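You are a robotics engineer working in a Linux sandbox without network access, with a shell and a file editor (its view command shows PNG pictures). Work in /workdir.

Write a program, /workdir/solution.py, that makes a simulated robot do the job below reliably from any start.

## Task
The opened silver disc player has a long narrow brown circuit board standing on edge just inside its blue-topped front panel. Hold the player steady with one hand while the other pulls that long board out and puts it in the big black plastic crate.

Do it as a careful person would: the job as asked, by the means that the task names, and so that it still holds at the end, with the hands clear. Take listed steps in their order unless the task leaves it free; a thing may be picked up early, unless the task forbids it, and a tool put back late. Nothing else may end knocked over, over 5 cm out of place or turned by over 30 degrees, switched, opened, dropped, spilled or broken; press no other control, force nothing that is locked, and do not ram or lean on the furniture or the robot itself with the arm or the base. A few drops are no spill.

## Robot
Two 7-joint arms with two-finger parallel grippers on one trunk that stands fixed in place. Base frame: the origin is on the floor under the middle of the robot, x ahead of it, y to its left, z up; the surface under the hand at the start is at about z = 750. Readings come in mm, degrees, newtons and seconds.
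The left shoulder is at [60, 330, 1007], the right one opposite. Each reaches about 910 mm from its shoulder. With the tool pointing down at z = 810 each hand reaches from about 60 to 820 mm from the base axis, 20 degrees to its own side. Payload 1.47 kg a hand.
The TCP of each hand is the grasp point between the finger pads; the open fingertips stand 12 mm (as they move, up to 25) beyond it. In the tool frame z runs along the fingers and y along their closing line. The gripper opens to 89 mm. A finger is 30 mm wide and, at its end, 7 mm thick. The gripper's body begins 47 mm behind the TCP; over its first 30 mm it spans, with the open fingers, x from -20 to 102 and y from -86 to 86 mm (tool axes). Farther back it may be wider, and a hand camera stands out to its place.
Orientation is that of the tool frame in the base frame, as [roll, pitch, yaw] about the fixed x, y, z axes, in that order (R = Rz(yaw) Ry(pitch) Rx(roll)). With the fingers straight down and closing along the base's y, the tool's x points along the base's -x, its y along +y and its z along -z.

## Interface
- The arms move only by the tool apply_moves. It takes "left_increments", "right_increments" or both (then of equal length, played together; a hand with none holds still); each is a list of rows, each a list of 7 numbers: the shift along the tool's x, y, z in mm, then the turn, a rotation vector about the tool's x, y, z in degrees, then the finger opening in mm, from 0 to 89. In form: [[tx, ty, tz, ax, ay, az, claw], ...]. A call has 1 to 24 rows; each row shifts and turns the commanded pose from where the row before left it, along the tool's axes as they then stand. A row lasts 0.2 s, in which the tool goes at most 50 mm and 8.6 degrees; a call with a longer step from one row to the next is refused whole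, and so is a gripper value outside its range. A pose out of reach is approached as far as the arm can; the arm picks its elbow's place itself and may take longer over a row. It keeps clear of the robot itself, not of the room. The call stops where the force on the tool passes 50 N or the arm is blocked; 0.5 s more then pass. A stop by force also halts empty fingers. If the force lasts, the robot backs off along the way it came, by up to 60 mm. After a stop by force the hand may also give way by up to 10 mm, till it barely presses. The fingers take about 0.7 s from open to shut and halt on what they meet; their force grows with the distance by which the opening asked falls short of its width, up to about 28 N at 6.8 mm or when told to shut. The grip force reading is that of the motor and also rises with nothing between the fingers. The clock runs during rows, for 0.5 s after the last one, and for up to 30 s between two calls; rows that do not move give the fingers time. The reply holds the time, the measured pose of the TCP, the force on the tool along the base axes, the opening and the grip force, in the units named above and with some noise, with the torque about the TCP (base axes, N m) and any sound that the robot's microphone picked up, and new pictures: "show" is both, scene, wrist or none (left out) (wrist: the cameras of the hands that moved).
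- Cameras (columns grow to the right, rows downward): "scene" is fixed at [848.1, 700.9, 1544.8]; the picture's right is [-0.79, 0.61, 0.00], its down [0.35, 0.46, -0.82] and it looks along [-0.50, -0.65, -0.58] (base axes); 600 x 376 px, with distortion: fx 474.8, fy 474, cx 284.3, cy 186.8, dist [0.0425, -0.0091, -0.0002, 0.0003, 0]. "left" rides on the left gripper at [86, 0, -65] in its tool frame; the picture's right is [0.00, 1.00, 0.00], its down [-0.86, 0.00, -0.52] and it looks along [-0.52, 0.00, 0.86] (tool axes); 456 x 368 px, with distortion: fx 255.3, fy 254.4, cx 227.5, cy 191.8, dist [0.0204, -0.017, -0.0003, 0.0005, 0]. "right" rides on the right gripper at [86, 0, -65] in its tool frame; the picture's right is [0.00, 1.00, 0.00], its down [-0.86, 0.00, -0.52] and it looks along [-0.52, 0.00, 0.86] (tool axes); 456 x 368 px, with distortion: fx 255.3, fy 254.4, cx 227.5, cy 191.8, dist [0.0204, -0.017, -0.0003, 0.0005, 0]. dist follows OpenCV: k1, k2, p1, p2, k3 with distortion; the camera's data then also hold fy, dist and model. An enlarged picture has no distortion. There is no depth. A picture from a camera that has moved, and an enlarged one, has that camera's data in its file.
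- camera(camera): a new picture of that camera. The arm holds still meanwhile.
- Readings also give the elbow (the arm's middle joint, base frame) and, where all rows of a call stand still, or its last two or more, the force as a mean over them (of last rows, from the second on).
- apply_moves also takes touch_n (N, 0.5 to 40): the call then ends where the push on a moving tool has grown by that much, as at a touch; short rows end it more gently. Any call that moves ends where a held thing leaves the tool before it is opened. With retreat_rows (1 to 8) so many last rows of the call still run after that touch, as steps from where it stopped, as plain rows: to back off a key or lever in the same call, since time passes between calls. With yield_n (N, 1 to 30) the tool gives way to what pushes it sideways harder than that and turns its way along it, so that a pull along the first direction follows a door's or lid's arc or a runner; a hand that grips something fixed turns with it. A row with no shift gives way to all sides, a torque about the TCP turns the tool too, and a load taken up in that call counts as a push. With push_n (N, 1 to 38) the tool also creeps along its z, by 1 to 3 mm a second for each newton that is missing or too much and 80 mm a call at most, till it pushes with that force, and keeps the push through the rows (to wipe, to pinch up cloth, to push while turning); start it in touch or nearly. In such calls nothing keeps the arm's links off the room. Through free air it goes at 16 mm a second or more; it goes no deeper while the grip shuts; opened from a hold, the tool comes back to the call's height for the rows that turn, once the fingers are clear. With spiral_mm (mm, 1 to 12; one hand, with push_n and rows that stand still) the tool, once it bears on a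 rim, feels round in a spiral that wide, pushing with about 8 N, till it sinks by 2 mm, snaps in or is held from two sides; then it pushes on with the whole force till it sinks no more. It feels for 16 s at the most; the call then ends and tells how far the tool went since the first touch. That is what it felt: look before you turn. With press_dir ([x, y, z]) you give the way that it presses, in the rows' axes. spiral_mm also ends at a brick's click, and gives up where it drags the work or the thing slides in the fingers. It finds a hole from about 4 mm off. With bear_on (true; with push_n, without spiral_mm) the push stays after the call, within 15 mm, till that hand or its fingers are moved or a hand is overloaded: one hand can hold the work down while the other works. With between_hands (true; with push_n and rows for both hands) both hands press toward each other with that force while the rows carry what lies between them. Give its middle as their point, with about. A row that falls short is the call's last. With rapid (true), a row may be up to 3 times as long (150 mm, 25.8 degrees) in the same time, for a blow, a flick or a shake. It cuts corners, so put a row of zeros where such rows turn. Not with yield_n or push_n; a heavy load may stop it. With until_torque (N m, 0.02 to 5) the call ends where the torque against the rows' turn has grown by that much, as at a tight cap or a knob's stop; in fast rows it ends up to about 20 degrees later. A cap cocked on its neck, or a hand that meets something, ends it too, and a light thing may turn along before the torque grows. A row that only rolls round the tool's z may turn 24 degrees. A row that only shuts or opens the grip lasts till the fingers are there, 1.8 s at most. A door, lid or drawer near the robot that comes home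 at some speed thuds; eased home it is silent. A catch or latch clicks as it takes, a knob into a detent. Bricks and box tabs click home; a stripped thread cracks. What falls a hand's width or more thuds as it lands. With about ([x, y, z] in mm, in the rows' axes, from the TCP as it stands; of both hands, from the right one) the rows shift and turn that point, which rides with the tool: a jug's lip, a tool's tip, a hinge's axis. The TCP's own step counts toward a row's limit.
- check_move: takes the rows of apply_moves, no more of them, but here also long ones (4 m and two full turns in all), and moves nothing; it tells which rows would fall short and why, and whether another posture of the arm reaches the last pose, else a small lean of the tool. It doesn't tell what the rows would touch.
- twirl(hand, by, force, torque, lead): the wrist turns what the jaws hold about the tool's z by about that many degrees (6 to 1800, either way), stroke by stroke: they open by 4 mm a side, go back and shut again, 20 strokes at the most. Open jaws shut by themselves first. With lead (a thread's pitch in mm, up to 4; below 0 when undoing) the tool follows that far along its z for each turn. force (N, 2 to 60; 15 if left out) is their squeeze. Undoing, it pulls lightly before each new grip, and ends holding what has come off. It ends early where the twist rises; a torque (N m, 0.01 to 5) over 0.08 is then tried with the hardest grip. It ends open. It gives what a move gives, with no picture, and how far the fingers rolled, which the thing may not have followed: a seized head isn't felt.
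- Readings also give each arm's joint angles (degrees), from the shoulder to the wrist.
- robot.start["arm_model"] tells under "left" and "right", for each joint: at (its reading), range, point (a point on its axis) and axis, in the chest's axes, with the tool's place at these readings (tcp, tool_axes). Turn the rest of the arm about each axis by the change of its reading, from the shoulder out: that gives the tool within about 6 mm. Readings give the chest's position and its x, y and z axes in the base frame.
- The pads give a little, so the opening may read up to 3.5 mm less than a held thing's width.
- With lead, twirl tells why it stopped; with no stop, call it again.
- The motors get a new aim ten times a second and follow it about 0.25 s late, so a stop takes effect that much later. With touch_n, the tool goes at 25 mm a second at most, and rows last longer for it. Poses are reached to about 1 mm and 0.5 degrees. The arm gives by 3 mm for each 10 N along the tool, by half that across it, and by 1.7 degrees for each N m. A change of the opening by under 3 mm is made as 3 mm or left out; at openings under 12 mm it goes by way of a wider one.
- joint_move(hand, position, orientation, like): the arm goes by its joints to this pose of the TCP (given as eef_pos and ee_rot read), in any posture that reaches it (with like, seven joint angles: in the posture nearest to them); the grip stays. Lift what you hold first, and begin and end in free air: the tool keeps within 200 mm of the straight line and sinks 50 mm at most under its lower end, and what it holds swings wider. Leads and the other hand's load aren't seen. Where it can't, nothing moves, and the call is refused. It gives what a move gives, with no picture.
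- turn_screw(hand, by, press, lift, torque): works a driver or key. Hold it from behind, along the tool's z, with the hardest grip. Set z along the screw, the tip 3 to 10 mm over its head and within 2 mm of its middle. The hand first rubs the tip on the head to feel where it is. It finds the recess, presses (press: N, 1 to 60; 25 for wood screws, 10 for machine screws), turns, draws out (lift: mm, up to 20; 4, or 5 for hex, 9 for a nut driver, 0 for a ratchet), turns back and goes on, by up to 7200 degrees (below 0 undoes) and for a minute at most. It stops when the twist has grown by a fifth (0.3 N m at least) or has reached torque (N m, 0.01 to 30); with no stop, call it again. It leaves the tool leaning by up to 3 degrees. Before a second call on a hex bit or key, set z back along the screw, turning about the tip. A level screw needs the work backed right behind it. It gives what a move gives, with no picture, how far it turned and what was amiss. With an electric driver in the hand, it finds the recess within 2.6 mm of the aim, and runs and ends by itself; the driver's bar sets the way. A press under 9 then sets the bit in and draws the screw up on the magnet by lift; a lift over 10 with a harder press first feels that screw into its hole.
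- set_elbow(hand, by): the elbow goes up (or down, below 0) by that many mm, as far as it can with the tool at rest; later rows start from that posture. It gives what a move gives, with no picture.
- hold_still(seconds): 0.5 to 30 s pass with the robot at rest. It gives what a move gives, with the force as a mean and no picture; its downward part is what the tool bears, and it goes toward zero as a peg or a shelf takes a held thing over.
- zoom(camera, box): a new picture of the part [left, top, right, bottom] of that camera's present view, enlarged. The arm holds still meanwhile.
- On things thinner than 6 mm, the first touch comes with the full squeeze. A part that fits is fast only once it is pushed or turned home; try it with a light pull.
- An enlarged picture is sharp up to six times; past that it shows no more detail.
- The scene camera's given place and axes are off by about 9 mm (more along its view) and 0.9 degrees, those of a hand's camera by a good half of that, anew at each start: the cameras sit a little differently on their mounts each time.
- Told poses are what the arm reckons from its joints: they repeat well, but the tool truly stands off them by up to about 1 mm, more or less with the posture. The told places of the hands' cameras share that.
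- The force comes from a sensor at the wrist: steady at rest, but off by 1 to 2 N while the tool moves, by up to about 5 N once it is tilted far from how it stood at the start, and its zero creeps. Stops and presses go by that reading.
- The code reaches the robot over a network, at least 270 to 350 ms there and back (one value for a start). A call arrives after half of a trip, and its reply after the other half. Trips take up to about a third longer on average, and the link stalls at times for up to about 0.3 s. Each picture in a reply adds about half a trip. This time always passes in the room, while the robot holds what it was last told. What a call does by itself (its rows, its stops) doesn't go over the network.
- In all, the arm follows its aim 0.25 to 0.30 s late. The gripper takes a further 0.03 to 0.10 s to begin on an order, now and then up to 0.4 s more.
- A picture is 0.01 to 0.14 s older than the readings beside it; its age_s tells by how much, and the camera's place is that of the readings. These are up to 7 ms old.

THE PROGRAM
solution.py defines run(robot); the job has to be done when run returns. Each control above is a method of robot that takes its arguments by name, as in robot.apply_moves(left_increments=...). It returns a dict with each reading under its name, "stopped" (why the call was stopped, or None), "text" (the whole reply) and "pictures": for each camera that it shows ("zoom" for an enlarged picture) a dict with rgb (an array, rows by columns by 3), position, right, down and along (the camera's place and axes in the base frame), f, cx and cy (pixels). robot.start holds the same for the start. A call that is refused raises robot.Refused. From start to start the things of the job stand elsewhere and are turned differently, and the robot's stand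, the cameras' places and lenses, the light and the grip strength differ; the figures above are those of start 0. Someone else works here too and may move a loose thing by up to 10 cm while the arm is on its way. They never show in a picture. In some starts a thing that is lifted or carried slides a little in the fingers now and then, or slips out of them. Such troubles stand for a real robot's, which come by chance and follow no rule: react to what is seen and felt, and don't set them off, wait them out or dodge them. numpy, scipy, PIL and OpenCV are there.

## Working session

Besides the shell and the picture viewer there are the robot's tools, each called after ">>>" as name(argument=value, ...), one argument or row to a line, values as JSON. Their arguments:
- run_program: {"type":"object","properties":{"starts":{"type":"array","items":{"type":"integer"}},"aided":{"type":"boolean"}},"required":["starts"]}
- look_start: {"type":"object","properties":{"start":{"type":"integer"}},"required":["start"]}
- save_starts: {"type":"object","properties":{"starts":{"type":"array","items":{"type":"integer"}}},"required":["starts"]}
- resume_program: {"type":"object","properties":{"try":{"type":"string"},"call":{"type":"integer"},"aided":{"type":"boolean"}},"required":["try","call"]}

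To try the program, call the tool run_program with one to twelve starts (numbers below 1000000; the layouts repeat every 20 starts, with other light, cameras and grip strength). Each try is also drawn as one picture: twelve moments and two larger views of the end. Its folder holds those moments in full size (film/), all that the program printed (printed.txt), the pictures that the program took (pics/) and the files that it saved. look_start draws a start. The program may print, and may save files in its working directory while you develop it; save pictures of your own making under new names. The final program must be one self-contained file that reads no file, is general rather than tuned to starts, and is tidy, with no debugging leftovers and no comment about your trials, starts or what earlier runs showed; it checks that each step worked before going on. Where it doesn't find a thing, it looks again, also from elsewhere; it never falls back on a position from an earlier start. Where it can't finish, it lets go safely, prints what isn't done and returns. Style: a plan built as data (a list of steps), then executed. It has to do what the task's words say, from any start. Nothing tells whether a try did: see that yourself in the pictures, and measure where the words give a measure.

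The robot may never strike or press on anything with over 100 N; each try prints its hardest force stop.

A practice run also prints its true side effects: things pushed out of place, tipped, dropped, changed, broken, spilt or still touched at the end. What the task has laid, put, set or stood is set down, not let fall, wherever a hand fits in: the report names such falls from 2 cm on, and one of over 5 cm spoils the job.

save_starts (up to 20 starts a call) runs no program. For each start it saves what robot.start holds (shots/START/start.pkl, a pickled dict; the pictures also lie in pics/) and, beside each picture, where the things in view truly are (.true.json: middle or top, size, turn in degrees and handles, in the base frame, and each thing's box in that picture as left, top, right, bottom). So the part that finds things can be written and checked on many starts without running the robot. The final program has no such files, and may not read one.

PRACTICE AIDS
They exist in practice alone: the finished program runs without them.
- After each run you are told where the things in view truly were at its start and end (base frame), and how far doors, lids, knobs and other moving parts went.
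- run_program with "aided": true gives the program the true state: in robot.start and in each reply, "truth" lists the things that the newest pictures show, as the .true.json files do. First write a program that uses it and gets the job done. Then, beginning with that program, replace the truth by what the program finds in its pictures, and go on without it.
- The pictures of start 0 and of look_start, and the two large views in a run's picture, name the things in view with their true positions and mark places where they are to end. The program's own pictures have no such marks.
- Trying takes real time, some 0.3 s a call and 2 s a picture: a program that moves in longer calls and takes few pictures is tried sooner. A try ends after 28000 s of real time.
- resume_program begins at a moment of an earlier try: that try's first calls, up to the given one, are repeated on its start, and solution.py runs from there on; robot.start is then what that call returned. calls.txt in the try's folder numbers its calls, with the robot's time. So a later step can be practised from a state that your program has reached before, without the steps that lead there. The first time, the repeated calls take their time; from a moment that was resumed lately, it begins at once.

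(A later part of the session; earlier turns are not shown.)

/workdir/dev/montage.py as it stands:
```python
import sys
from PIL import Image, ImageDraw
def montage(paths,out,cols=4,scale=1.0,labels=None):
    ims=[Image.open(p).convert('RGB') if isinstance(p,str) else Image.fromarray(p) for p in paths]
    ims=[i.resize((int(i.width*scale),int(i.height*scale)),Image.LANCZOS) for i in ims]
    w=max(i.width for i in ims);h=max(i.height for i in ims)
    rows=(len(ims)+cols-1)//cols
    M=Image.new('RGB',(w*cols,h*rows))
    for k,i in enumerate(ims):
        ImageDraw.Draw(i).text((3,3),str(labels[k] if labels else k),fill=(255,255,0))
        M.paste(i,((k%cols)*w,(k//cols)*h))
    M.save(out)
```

View /workdir/dev/m_left.png

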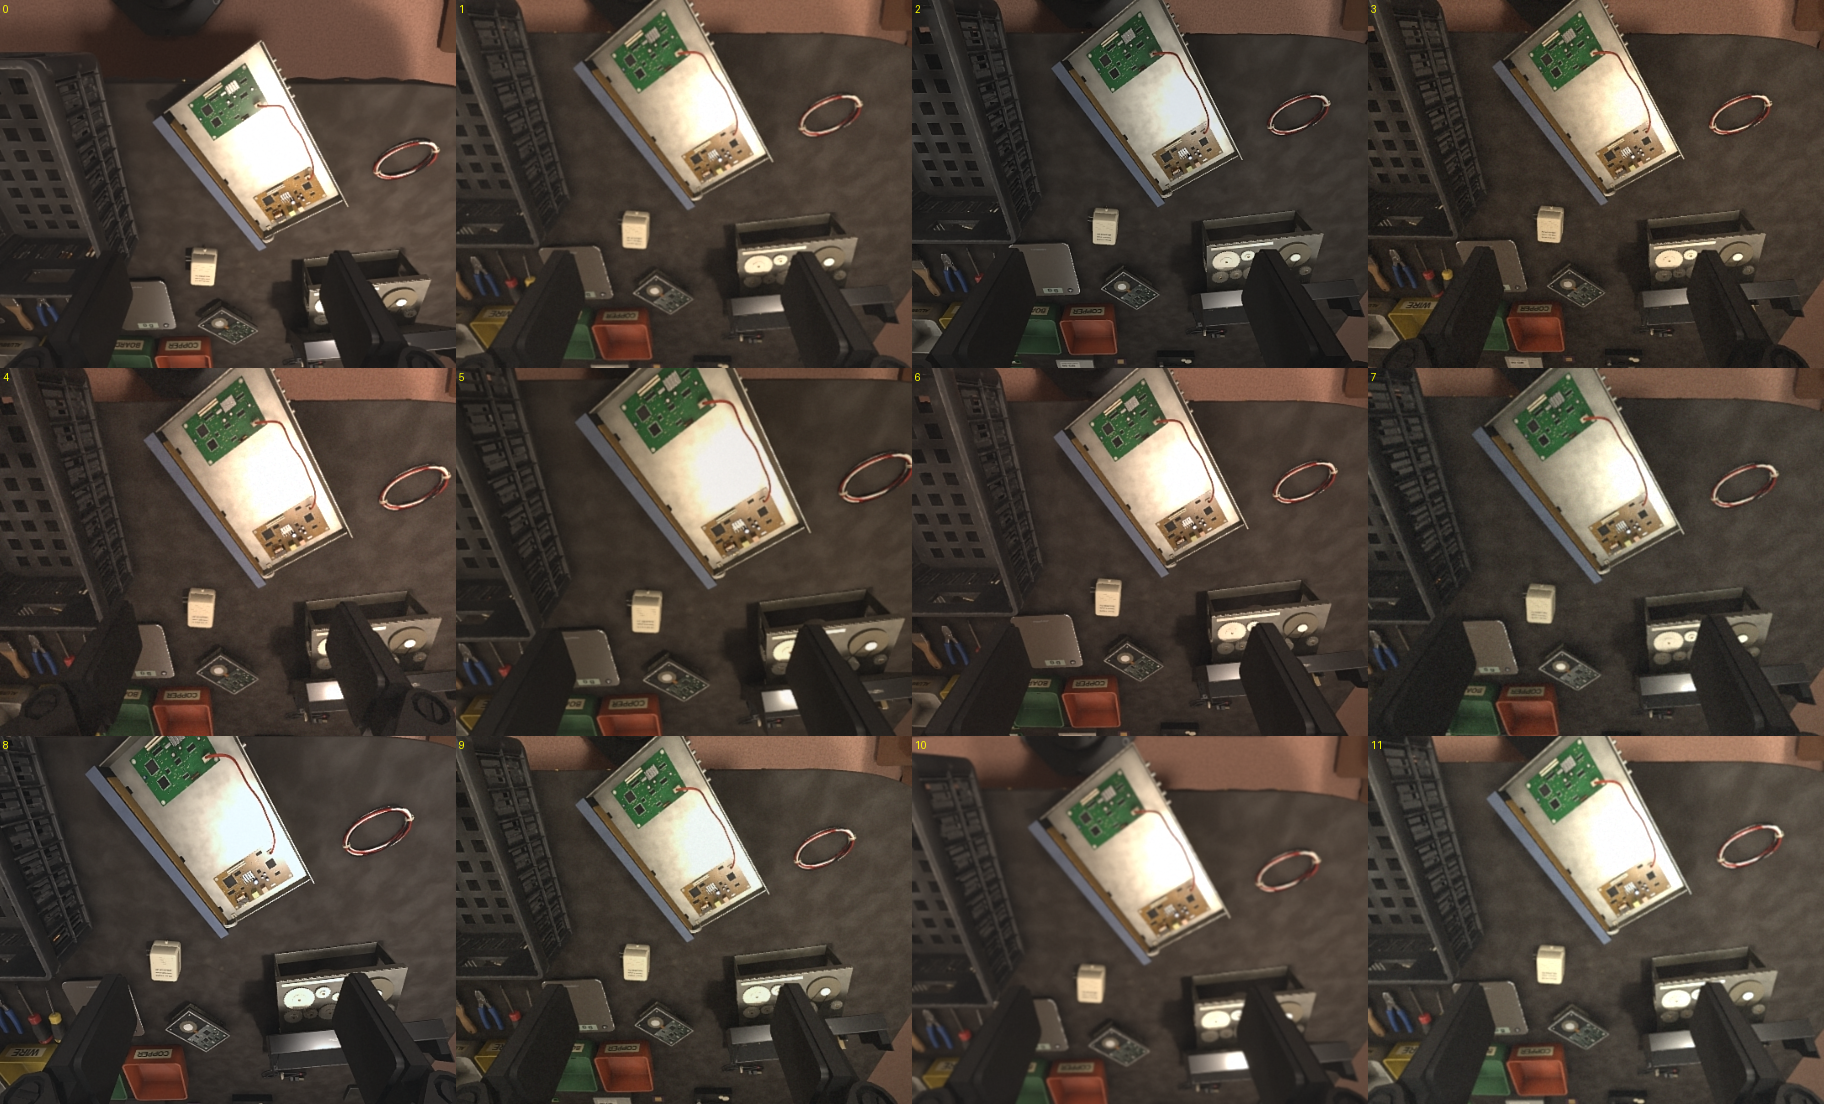

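View /workdir/dev/m_scene.png

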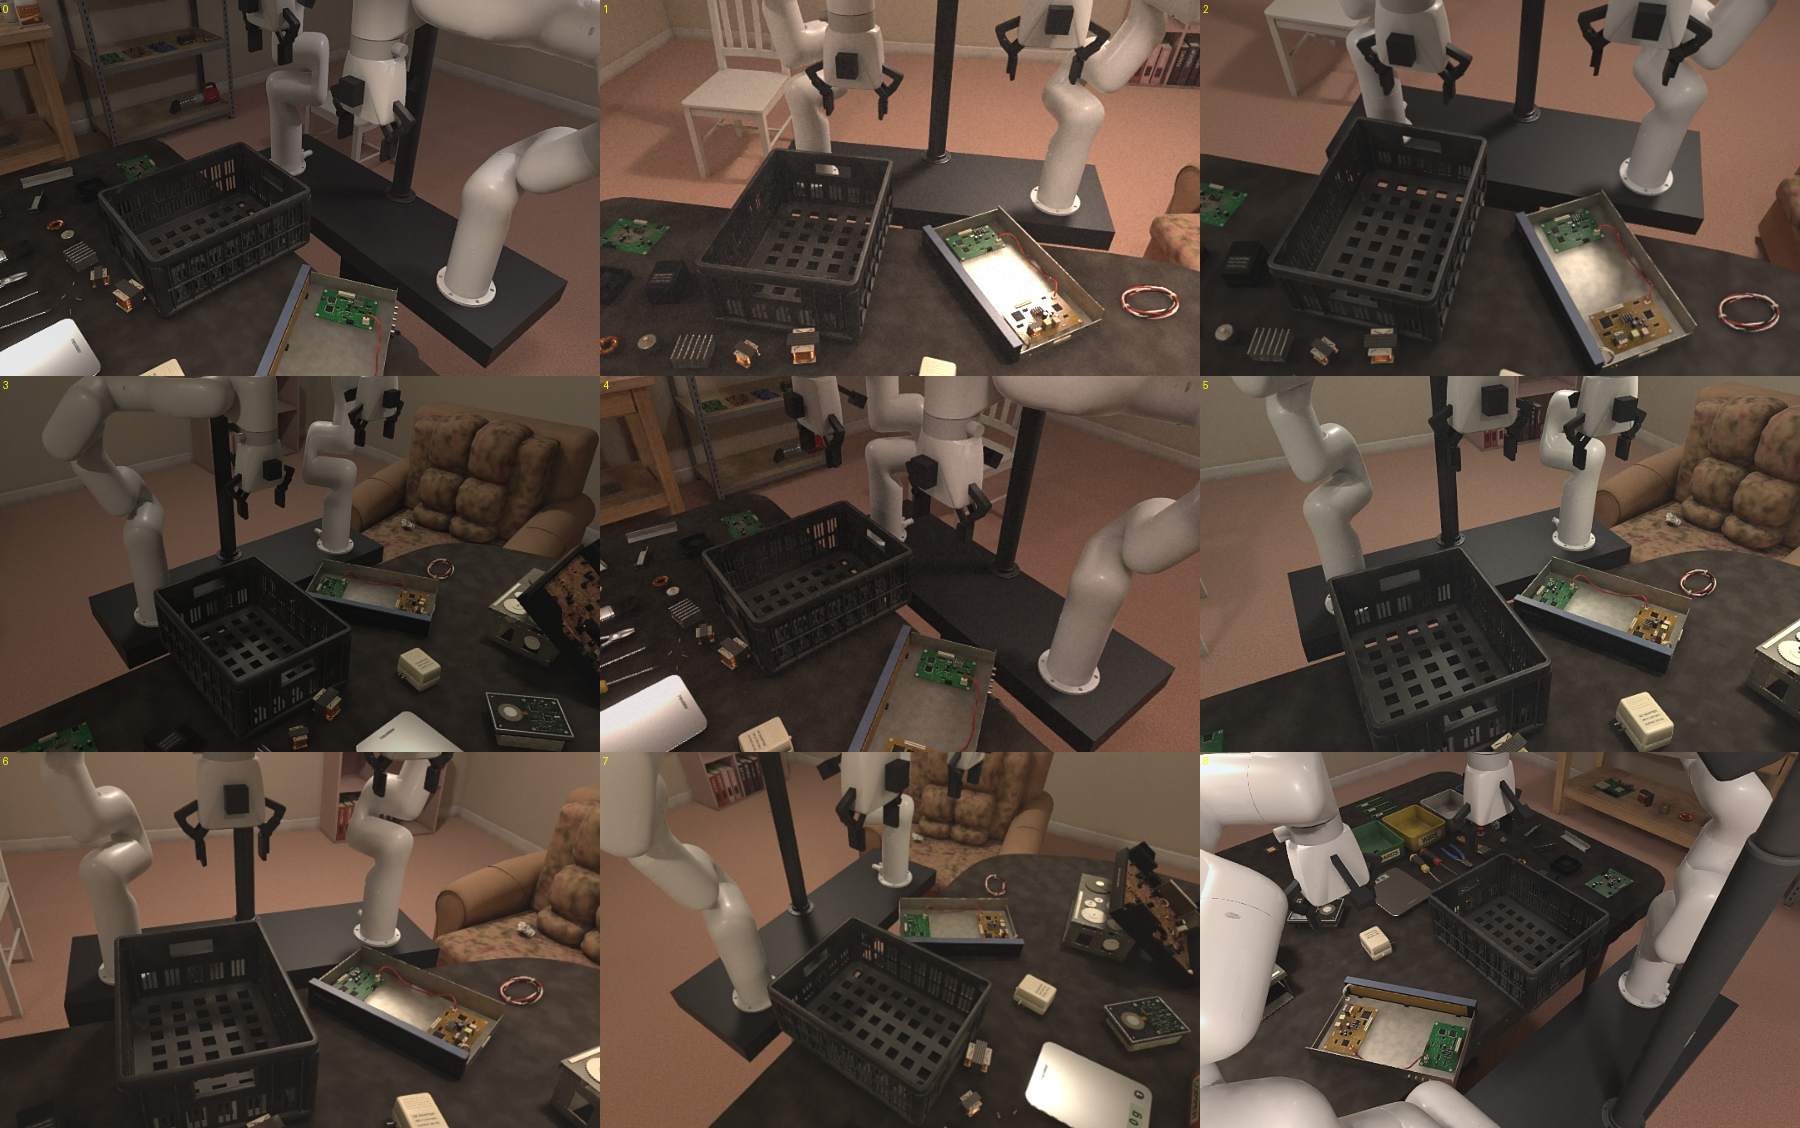

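```bash
cd /workdir; cat > dev/lib.py <<'E'
import numpy as np, cv2, pickle
from scipy.spatial.transform import Rotation as Rot
from PIL import Image

def rpy(r): return Rot.from_euler('xyz', r, degrees=True).as_matrix()
def down(xdir_deg, tilt=0.0):
    """tool pointing down, tool x along the given base heading; tilt about tool y"""
    a=np.radians(xdir_deg)
    x=np.array([np.cos(a),np.sin(a),0]); z=np.array([0,0,-1.]); y=np.cross(z,x)
    return np.column_stack([x,y,z])@Rot.from_euler('y',tilt,degrees=True).as_matrix()

class Rig:
    def __init__(s,robot):
        s.r=robot; s.last=robot.start; s.claw={h:min(89,robot.start[h+'_gripper_width']) for h in('left','right')}
    def pose(s,h): return np.array(s.last[h+'_eef_pos'],float), rpy(s.last[h+'_ee_rot'])
    def rows(s,h,p,R,claw=None,step=40,ang=7.5,n=None):
        p0,R0=s.pose(h)
        if claw is not None: s.claw[h]=claw
        rv=Rot.from_matrix(R0.T@R).as_rotvec(degrees=True)
        n=n or max(1,int(np.ceil(max(np.linalg.norm(p-p0)/step,np.linalg.norm(rv)/ang))))
        out=[];Rc=R0
        for i in range(n):
            out.append([*(Rc.T@((p-p0)/n)),*(rv/n),s.claw[h]])
            Rc=Rc@Rot.from_rotvec(rv/n,degrees=True).as_matrix()
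        return [[float(v) for v in r] for r in out]
    def go(s,h,p,R,claw=None,step=40,ang=7.5,**kw):
        rows=s.rows(h,np.array(p,float),R,claw,step,ang)
        for i in range(0,len(rows),24):
            s.last=s.r.apply_moves(**{h+'_increments':rows[i:i+24]},**kw)
            if s.last['stopped']: print('STOP',s.last['stopped']);break
        q,Q=s.pose(h)
        print(h,'at',q,'err',np.round(q-p,1),round(Rot.from_matrix(Q.T@R).magnitude()*57.3,1),'F',s.last[h+'_force'],'M',s.last[h+'_moment'],'w',s.last[h+'_gripper_width'],'J',s.last[h+'_joint angles'],'elb',s.last[h+'_elbow'])
        return s.last
    def grip(s,h,claw,n=1):
        s.claw[h]=claw
        s.last=s.r.apply_moves(**{h+'_increments':[[0,0,0,0,0,0,claw]]*n})
        print(h,'grip',s.last[h+'_gripper_width'],s.last[h+'_gripper_force'],'F',s.last[h+'_force'],'M',s.last[h+'_moment'],s.last[h+'_eef_pos'])
    def shot(s,cam,name,box=None):
        r=s.r.camera(camera=cam) if box is None else s.r.zoom(camera=cam,box=box)
        p=r['pictures'][cam if box is None else 'zoom']
        pickle.dump(p,open(name+'.pkl','wb')); Image.fromarray(p['rgb']).save(name+'.png')
        return p
E
cat > dev/e1.py <<'E'
def run(robot):
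    g=Rig(robot)
    print(robot.start.get('truth'))
    T=robot.start['truth']
    T=T['things'] if isinstance(T,dict) and 'things' in T else T
    pl=[t for t in T if t['name']=='opened disc player'][0]
    c=np.array(pl['centre']);c[2]=0;a=np.radians(pl['yaw'])
    u=np.array([np.cos(a),np.sin(a),0]);v=np.array([-np.sin(a),np.cos(a),0]);Z=np.array([0,0,1.])
    def P(x,y,z): return c+u*x+v*y+Z*z
    yaw=pl['yaw']
    # from behind the board (camera on the inner side)
    g.go('left',P(-70,0,960),down(yaw)); g.shot('left','a1'); g.shot('left','a1z',[114,40,342,224])
    g.go('left',P(-70,0,880),down(yaw)); g.shot('left','a2'); g.shot('left','a2z',[114,80,342,264])
    g.go('left',P(-70,-120,880),down(yaw)); g.shot('left','a3'); g.shot('left','a3z',[114,80,342,264])
    g.go('left',P(-70,120,880),down(yaw)); g.shot('left','a4'); g.shot('left','a4z',[114,80,342,264])
    g.go('left',P(-80,0,900),down(yaw+90)); g.shot('left','a5'); g.shot('left','a5z',[114,40,342,224])
    g.go('left',P(-80,-150,880),down(yaw+90)); g.shot('left','a6'); g.shot('left','a6z',[114,40,342,224])
    g.go('left',P(-80,60,880),down(yaw+90)); g.shot('left','a7'); g.shot('left','a7z',[114,0,342,184])
    g.go('left',P(60,-60,900),down(yaw+90)); g.shot('left','a8')
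    g.go('left',P(0,-100,1050),down(yaw+90)); g.shot('left','a9')
E
cat dev/lib.py dev/e1.py > solution.py
```

```text
(no output)
```

>>> run_program(
  starts=[0],
  aided=true,
)

```text
start 0: the program ran to its end; ended at 27 s after 25 calls; force stops 0; side effects: none; picture: runs/002_start0/film.png
truly, at the start (base frame, mm): opened disc player middle [434.0, 288.0, 778.0], turned 124.0 degrees; long front panel board middle [483.0, 230.0, 781.0], turned 124.0 degrees; plastic crate middle [450.0, -132.0, 835.0], turned -180.0 degrees; white loom plug middle [327.0, 277.0, 770.0], turned 124.0 degrees; green logic board middle [330.0, 226.0, 766.0], turned 124.0 degrees; red wiring loom middle [384.0, 349.0, 772.0]
truly, at the end (base frame, mm): opened disc player middle [434.0, 288.0, 778.0], turned 124.0 degrees; long front panel board middle [483.0, 230.0, 781.0], turned 124.0 degrees; plastic crate middle [450.0, -132.0, 835.0], turned -180.0 degrees; power supply board middle [524.0, 360.0, 772.0], turned 124.0 degrees; red wiring loom middle [384.0, 349.0, 772.0]; white loom plug middle [327.0, 277.0, 770.0], turned 124.0 degrees; green logic board middle [330.0, 226.0, 766.0], turned 124.0 degrees; adapter cover middle [722.0, 166.0, 787.0], turned 85.0 degrees; tied cable bundle middle [440.0, 580.0, 756.0], turned 115.0 degrees; video tape mechanism middle [783.0, 552.0, 807.0], turned 99.0 degrees; wall adapter middle [715.0, 159.0, 761.0], turned 85.0 degrees
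lt': 0, 'foot_top_z': [750.0, 806.0]}, {'name': 'long front panel board', 'centre': [483.0, 230.0, 781.0], 'size': [25.0, 327.0, 56.0], 'yaw': 124.0, 'tilt': 0, 'foot_top_z': [753.0, 810.0]}, {'name': 'plastic crate', 'centre': [450.0, -132.0, 835.0], 'size': [400.0, 300.0, 170.0], 'yaw': -180.0, 'tilt': 0, 'foot_top_z': [750.0, 920.0], 'handles': [[645.0, -132.0, 905.0], [255.0, -132.0, 905.0]]}, {'name': 'white loom plug', 'centre': [327.0, 277.0, 770.0], 'size': [13.0, 7.0, 11.0], 'yaw': 124.0, 'tilt': 0, 'foot_top_z': [764.0, 775.0]}, {'name': 'green logic board', 'centre': [330.0, 226.0, 766.0], 'size': [120.0, 80.0, 14.0], 'yaw': 124.0, 'tilt': 0, 'foot_top_z': [759.0, 773.0]}, {'name': 'red wiring loom', 'centre': [384.0, 349.0, 772.0], 'corners': [[326.0, 309.0, 789.0], [328.0, 276.0, 780.0], [474.0, 388.0, 772.0], [463.0, 390.0, 784.0]], 'top_z': 793.0}]
left at [473.3 229.1 959.8] err [ 0.2 -0.9 -0.2] 0.0 F [-0.2, 0.1, -0.2] M [-0.02, -0.03, 0.01] w 88.8 J [114.0, -69.7, -67.9, 121.0, -61.2, 97.1, -175.2] elb [213.1, 554.8, 1127.0]
left at [472.7 230.1 880.1] err [-0.4  0.1  0.1] 0.1 F [-0.1, -0.2, -0.1] M [0.03, -0.01, 0.01] w 88.8 J [112.7, -73.9, -77.0, 127.8, -69.4, 90.1, -173.7] elb [214.3, 567.0, 1099.0]
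left at [513.4 257.3 879.9] err [-59.2 -39.8  -0.1] 0.5 F [0.0, -0.1, -0.1] M [0.01, 0.01, 0.0] w 88.8 J [122.7, -101.6, -65.4, 119.5, -88.0, 116.9, -175.5] elb [258.1, 549.1, 969.1]
left at [373.9 163.  879.4] err [ 0.2  0.1 -0.6] 0.6 F [0.4, 0.4, 0.5] M [-0.06, 0.07, 0.01] w 88.8 J [125.3, -99.0, -66.3, 139.8, -77.6, 112.6, -150.1] elb [267.9, 540.9, 982.0]
left at [479.6 221.8 899.8] err [ 0.9  0.1 -0.2] 0.3 F [-0.2, 0.1, 0.2] M [-0.01, -0.03, 0.01] w 88.8 J [121.4, -91.0, -68.0, 123.5, -78.0, 108.8, -79.2] elb [253.9, 554.9, 1021.0]
left at [603.5 304.5 880.5] err [ 0.4 -1.1  0.5] 0.3 F [0.0, -0.2, 0.2] M [0.01, 0.0, 0.01] w 88.8 J [124.8, -90.0, -72.7, 101.0, -86.7, 106.7, -99.9] elb [268.0, 542.0, 1022.9]
left at [427.8 188.8 879.9] err [-1.2  0.7 -0.1] 0.5 F [0.0, 0.3, 0.0] M [-0.04, 0.0, 0.0] w 88.8 J [121.3, -92.6, -69.4, 133.1, -77.9, 107.0, -70.6] elb [253.9, 555.0, 1012.0]
left at [449.7 371.2 899.2] err [-0.5 -0.1 -0.8] 0.4 F [-0.3, 0.1, 0.0] M [-0.02, -0.04, 0.0] w 88.8 J [97.9, -98.1, -64.0, 131.3, -78.3, 114.7, -95.9] elb [147.1, 614.0, 987.9]
left at [ 517.3  343.4 1050.1] err [ 0.4 -0.5  0.1] 0.4 F [-0.3, 0.1, 0.3] M [-0.01, -0.06, 0.01] w 88.8 J [117.4, -78.1, -54.8, 100.9, -68.6, 121.1, -97.6] elb [227.0, 558.9, 1097.1]
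```

```bash
cd /workdir; ls runs/002_start0 runs/002_start0/*; cat runs/002_start0/calls.txt | head -30; cd runs/002_start0; python3 -c "
import sys; sys.path.insert(0,'/workdir/dev')
from montage import montage
import glob
f=lambda n: glob.glob('**/'+n+'.png',recursive=True)[0]
n=['a1','a2','a3','a4','a5','a6','a7','a8','a9']
montage([f(x) for x in n],'/workdir/dev/m.png',3,1.3,n)
n=['a1z','a2z','a3z','a4z','a5z','a6z','a7z']
montage([f(x) for x in n],'/workdir/dev/m2.png',3,1,n)
from PIL import Image; print(Image.open(f('a1z')).size)
"
```

```text
runs/002_start0/a1.pkl
runs/002_start0/a1.png
runs/002_start0/a1z.pkl
runs/002_start0/a1z.png
runs/002_start0/a2.pkl
runs/002_start0/a2.png
runs/002_start0/a2z.pkl
runs/002_start0/a2z.png
runs/002_start0/a3.pkl
runs/002_start0/a3.png
runs/002_start0/a3z.pkl
runs/002_start0/a3z.png
runs/002_start0/a4.pkl
runs/002_start0/a4.png
runs/002_start0/a4z.pkl
runs/002_start0/a4z.png
runs/002_start0/a5.pkl
runs/002_start0/a5.png
runs/002_start0/a5z.pkl
runs/002_start0/a5z.png
runs/002_start0/a6.pkl
runs/002_start0/a6.png
runs/002_start0/a6z.pkl
runs/002_start0/a6z.png
runs/002_start0/a7.pkl
runs/002_start0/a7.png
runs/002_start0/a7z.pkl
runs/002_start0/a7z.png
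runs/002_start0/a8.pkl
runs/002_start0/a8.png
runs/002_start0/a9.pkl
runs/002_start0/a9.png
runs/002_start0/calls.txt
runs/002_start0/film.png
runs/002_start0/printed.txt
runs/002_start0/solution.py

runs/002_start0:
a1.pkl
a1.png
a1z.pkl
a1z.png
a2.pkl
a2.png
a2z.pkl
a2z.png
a3.pkl
a3.png
a3z.pkl
a3z.png
a4.pkl
a4.png
a4z.pkl
a4z.png
a5.pkl
a5.png
a5z.pkl
a5z.png
a6.pkl
a6.png
a6z.pkl
a6z.png
a7.pkl
a7.png
a7z.pkl
a7z.png
a8.pkl
a8.png
a9.pkl
a9.png
calls.txt
film
film.png
pics
printed.txt
solution.py

runs/002_start0/film:
00_0s.png
01_5s.png
02_5s.png
03_10s.png
04_10s.png
05_16s.png
06_16s.png
07_21s.png
08_21s.png
09_26s.png
10_26s.png
11_27s.png

runs/002_start0/pics:
000_left.json
000_left.png
000_right.json
000_right.png
000_scene.json
000_scene.png
002_left.json
002_left.png
003_zoom.json
003_zoom.png
005_left.json
005_left.png
007_zoom.json
007_zoom.png
009_left.json
009_left.png
010_zoom.json
010_zoom.png
013_left.json
013_left.png
014_zoom.json
014_zoom.png
016_left.json
016_left.png
017_zoom.json
017_zoom.png
020_left.json
020_left.png
021_zoom.json
021_zoom.png
024_left.json
024_left.png
025_zoom.json
025_zoom.png
027_left.json
027_left.png
030_left.json
030_left.png
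1 2.5 s apply_moves
2 2.8 s camera
3 3.4 s zoom
4 4.9 s apply_moves
5 5.3 s camera
6 5.9 s zoom
7 7.4 s apply_moves
8 7.7 s camera
9 8.2 s zoom
10 10.3 s apply_moves
11 10.6 s camera
12 11.2 s zoom
13 14.7 s apply_moves
14 15.1 s camera
15 15.7 s zoom
16 17.6 s apply_moves
17 17.9 s camera
18 18.5 s zoom
19 20.9 s apply_moves
20 21.2 s camera
21 21.7 s zoom
22 23.9 s apply_moves
23 24.2 s camera
24 26.3 s apply_moves
25 26.6 s camera
(456, 373)
```

View /workdir/dev/m.png

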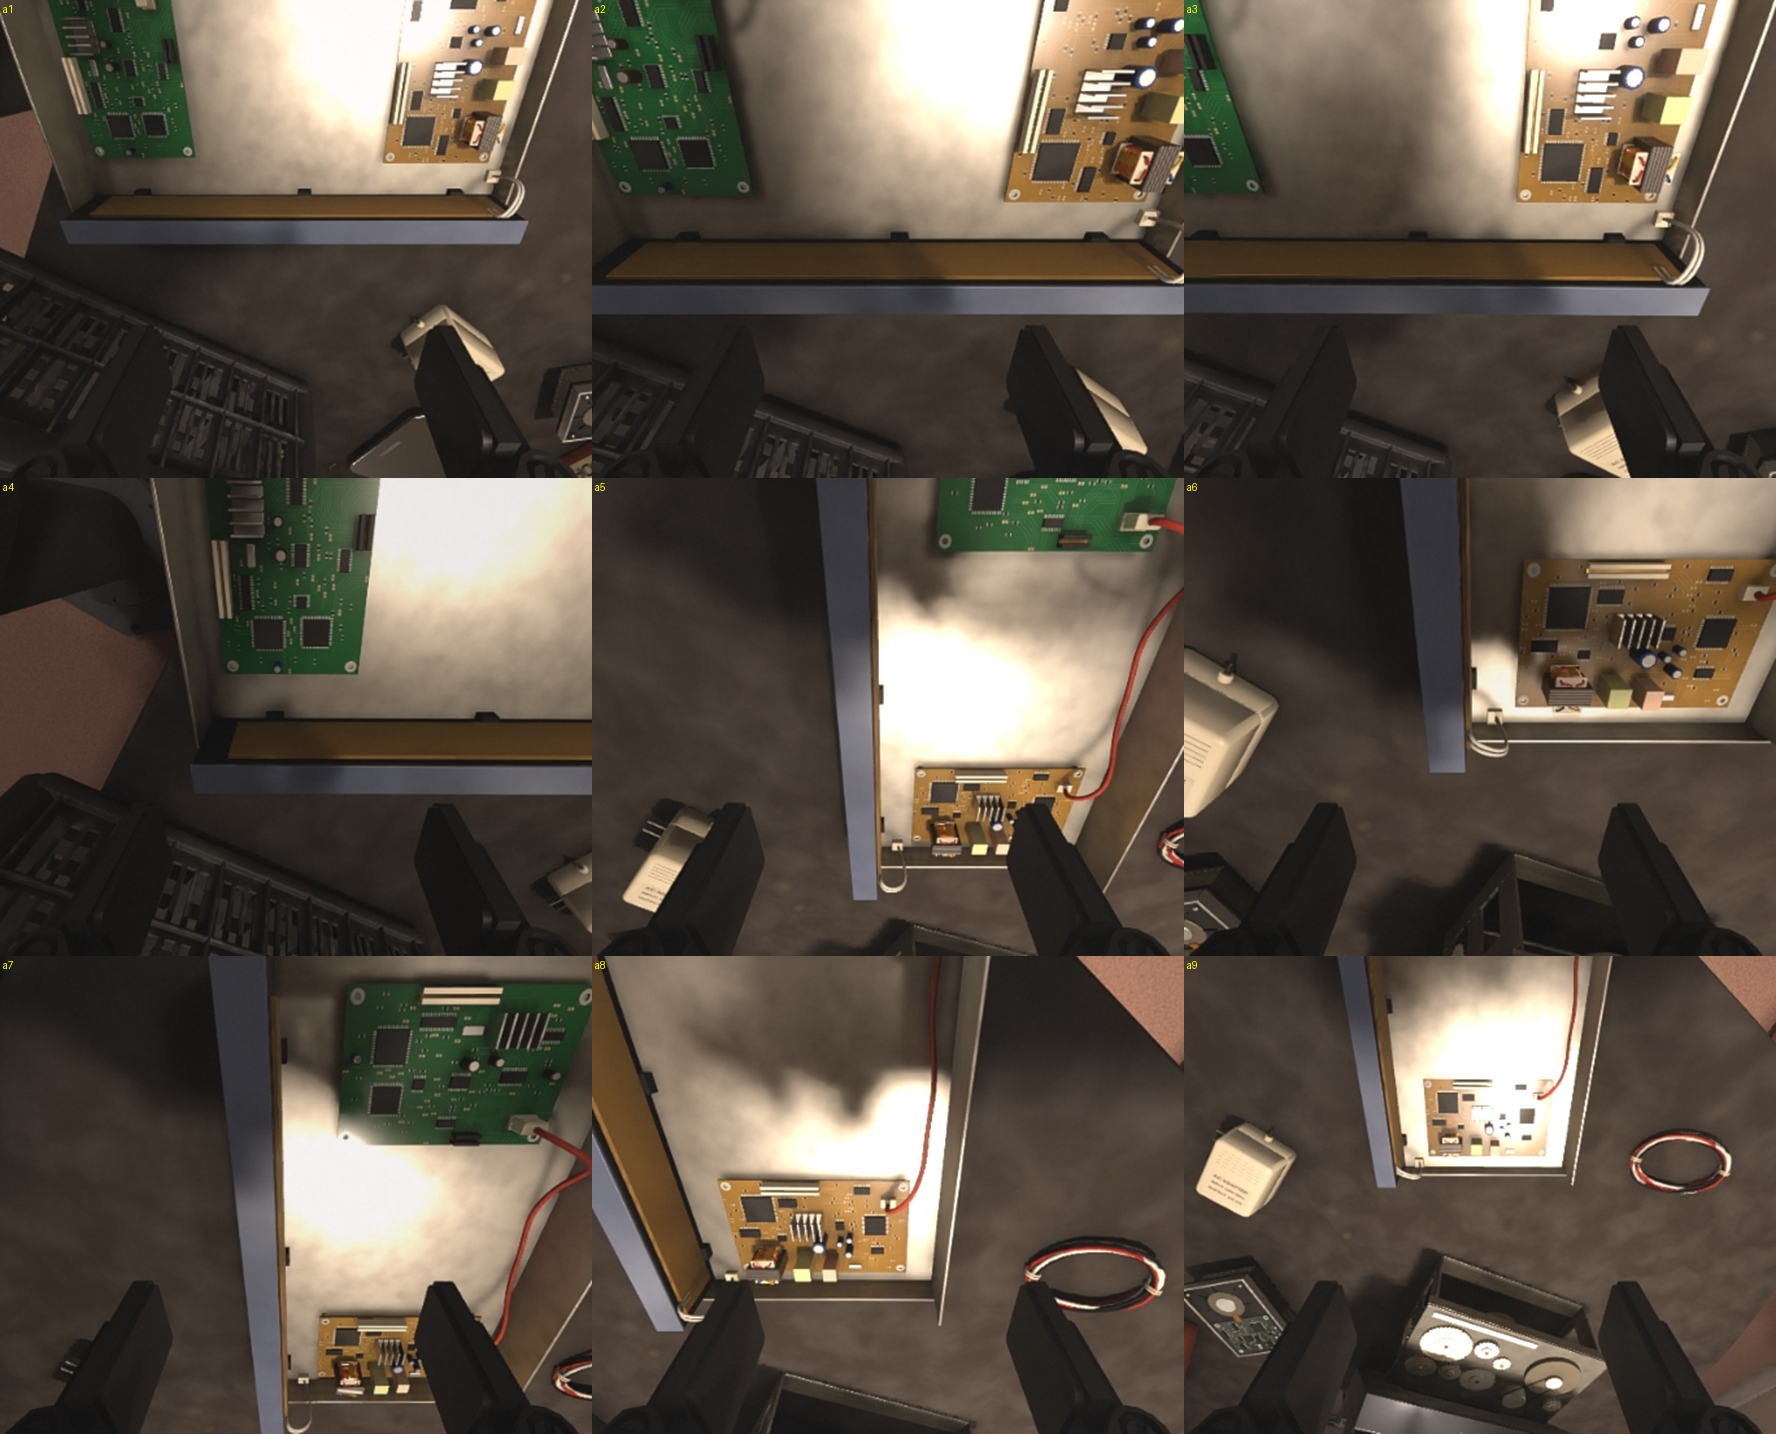

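View /workdir/dev/m2.png

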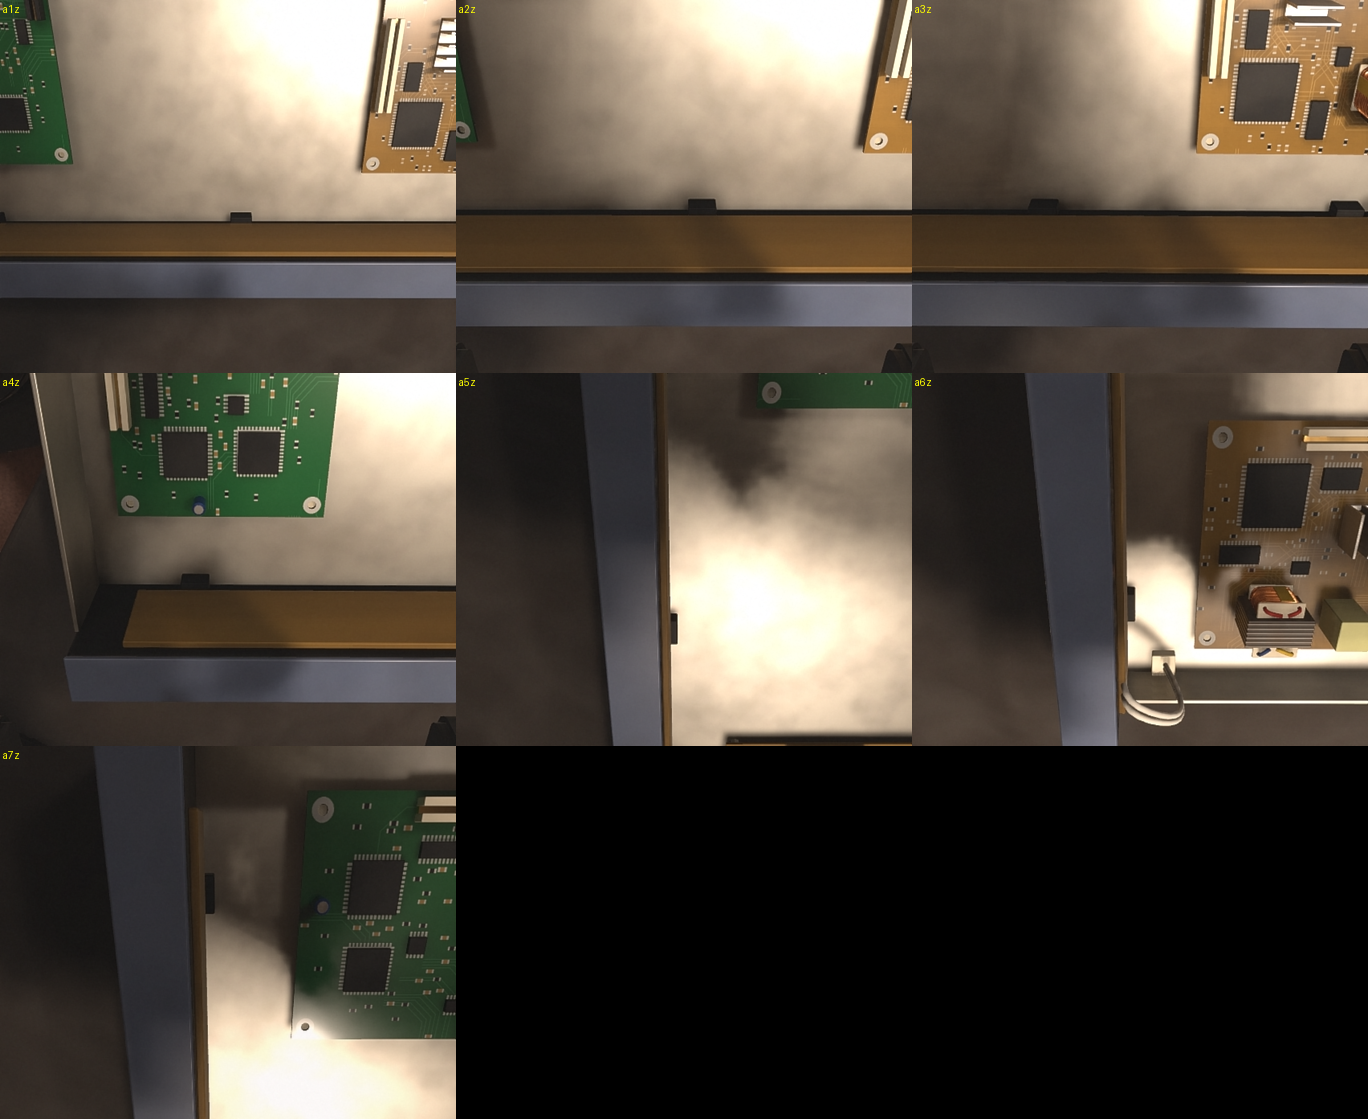

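```bash
cd /workdir; cat > dev/e2.py <<'E'
def run(robot):
    g=Rig(robot)
    T=robot.start['truth']
    T=T['things'] if isinstance(T,dict) and 'things' in T else T
    pl=[t for t in T if t['name']=='opened disc player'][0]
    c=np.array(pl['centre']);c[2]=0;a=np.radians(pl['yaw'])
    u=np.array([np.cos(a),np.sin(a),0]);v=np.array([-np.sin(a),np.cos(a),0]);Z=np.array([0,0,1.])
    def P(x,y,z): return c+u*x+v*y+Z*z
    yaw=pl['yaw']
    def zoomat(h,name,pt,k=5):
        p=g.shot(h,name)
        d=pt-p['position']; x=p['f']*(d@p['right'])/(d@p['along'])+p['cx']; y=p['f']*(d@p['down'])/(d@p['along'])+p['cy']
        w=456/k/2;hh=368/k/2
        x=np.clip(x,w,456-w);y=np.clip(y,hh,368-hh)
        g.shot(h,name+'z',[int(x-w),int(y-hh),int(x+w),int(y+hh)])
    g.go('left',P(-88,0,950),down(yaw+90))
    g.go('left',P(-88,-170,850),down(yaw+90)); zoomat('left','b1',P(-85,-155,800),4)
    g.go('left',P(-92,-170,850),down(yaw+90)); zoomat('left','b2',P(-85,-155,800),4)
    g.go('left',P(-84,-170,850),down(yaw+90)); zoomat('left','b3',P(-85,-155,800),4)
    g.go('left',P(-88,-40,850),down(yaw+90)); zoomat('left','b4',P(-85,0,800),4)
    g.go('left',P(-88,100,850),down(yaw+90)); zoomat('left','b5',P(-85,150,800),4)
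    g.go('left',P(-40,-130,850),down(yaw+45)); zoomat('left','b6',P(-80,-160,790),3)
    g.go('left',P(-40,-130,850),down(yaw+20,-20)); zoomat('left','b7',P(-80,-160,790),3)
    g.go('left',P(-40,0,860),down(yaw+20,-20)); zoomat('left','b8',P(-85,0,780),3)
    g.go('left',P(-40,130,860),down(yaw,-20)); zoomat('left','b9',P(-85,150,780),3)
E
cat dev/lib.py dev/e2.py > solution.py
cat > dev/mm.py <<'E'
import sys,glob; sys.path.insert(0,'/workdir/dev')
from montage import montage
d=sys.argv[1]; cols=int(sys.argv[2]); sc=float(sys.argv[3]); n=sys.argv[4:]
d=sorted(glob.glob('/workdir/runs/'+d+'*'))[0]
fs=[]
for x in n: fs+=sorted(glob.glob(d+'/'+x+'.png'))
montage(fs,'/workdir/dev/m.png',cols,sc,[f.split('/')[-1][:-4] for f in fs])
E
```

```text
(no output)
```

>>> run_program(
  starts=[0],
  aided=true,
)

```text
start 0: the program ran to its end; ended at 28 s after 28 calls; force stops 0; side effects: none; picture: runs/003_start0/film.png
truly, at the start (base frame, mm): opened disc player middle [434.0, 288.0, 778.0], turned 124.0 degrees; long front panel board middle [483.0, 230.0, 781.0], turned 124.0 degrees; plastic crate middle [450.0, -132.0, 835.0], turned -180.0 degrees; white loom plug middle [327.0, 277.0, 770.0], turned 124.0 degrees; green logic board middle [330.0, 226.0, 766.0], turned 124.0 degrees; red wiring loom middle [384.0, 349.0, 772.0]
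truly, at the end (base frame, mm): opened disc player middle [434.0, 288.0, 778.0], turned 124.0 degrees; long front panel board middle [483.0, 230.0, 781.0], turned 124.0 degrees; plastic crate middle [450.0, -132.0, 835.0], turned -180.0 degrees; green logic board middle [330.0, 226.0, 766.0], turned 124.0 degrees; white loom plug middle [327.0, 277.0, 770.0], turned 124.0 degrees; red wiring loom middle [384.0, 349.0, 772.0]; power supply board middle [524.0, 360.0, 772.0], turned 124.0 degrees; adapter cover middle [722.0, 166.0, 787.0], turned 85.0 degrees; wall adapter middle [715.0, 159.0, 761.0], turned 85.0 degrees; medium transformer middle [680.0, -80.0, 774.0], turned 105.0 degrees
left at [483.2 214.8 949.9] err [-0.  -0.2 -0.1] 0.2 F [0.1, 0.4, -0.1] M [-0.06, 0.0, 0.01] w 88.8 J [85.2, -12.8, -66.6, 125.0, -13.2, 60.8, -120.5] elb [104.1, 377.8, 1297.0]
left at [624.8 310.3 850.5] err [0.7 0.2 0.5] 0.4 F [-0.3, -0.2, 0.3] M [0.02, -0.05, 0.0] w 88.8 J [45.8, 37.7, -52.8, 101.2, 34.4, 59.0, -166.1] elb [231.9, 213.0, 1219.1]
left at [625.2 307.1 849.8] err [-1.2  0.3 -0.2] 0.4 F [-0.1, 0.1, 0.1] M [-0.02, -0.02, 0.0] w 88.8 J [46.0, 37.7, -52.6, 101.2, 34.3, 58.7, -165.6] elb [231.9, 211.9, 1219.1]
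left at [622.4 313.5 849.5] err [ 0.5  0.1 -0.5] 0.6 F [0.1, 0.0, 0.3] M [0.0, 0.01, 0.0] w 88.8 J [45.4, 36.9, -52.6, 102.2, 34.7, 58.4, -166.3] elb [231.1, 216.1, 1222.0]
left at [515.9 237.7 849.6] err [-0.5  0.3 -0.4] 0.2 F [0.0, 0.1, 0.0] M [-0.01, 0.0, 0.01] w 88.8 J [75.2, 20.2, -65.9, 126.5, 25.1, 47.6, -152.9] elb [136.8, 225.0, 1274.9]
left at [400.7 159.1 850.8] err [ 0.4 -0.   0.8] 0.2 F [0.0, 0.1, 0.5] M [-0.03, 0.0, 0.0] w 88.8 J [135.7, 18.2, -108.7, 143.9, 24.5, 44.7, -138.0] elb [41.0, 242.0, 1291.1]
left at [564.1 328.1 848.4] err [-0.   0.6 -1.6] 0.2 F [0.4, -0.1, -0.1] M [0.0, 0.05, 0.01] w 88.8 J [124.9, -28.6, -119.8, 116.8, -31.4, 52.7, -168.8] elb [191.0, 438.1, 1251.9]
left at [564.5 327.6 851. ] err [0.4 0.1 1. ] 0.3 F [-0.5, 0.3, 0.0] M [-0.05, -0.06, -0.01] w 88.8 J [96.3, -60.9, -93.5, 128.2, -70.0, 50.0, -175.2] elb [140.0, 580.1, 1147.1]
left at [455.5 254.4 860.1] err [-0.9 -0.4  0.1] 0.2 F [-0.2, 0.3, 0.1] M [-0.05, -0.04, -0.01] w 88.8 J [84.3, -56.5, -80.6, 149.4, -70.8, 46.9, -161.4] elb [88.0, 573.1, 1176.1]
left at [348.6 182.1 860.2] err [ 0.  -0.   0.2] 0.2 F [-0.1, 0.5, 0.0] M [-0.07, -0.01, 0.0] w 88.8 J [80.7, -63.5, -70.6, 164.0, -68.2, 49.9, -169.3] elb [68.0, 589.2, 1153.1]
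```

```bash
cd /workdir; python3 dev/mm.py 003 3 1.3 'b?z'; cp dev/m.png dev/m2.png; python3 dev/mm.py 003 3 1.3 'b?'
```

```text
(no output)
```

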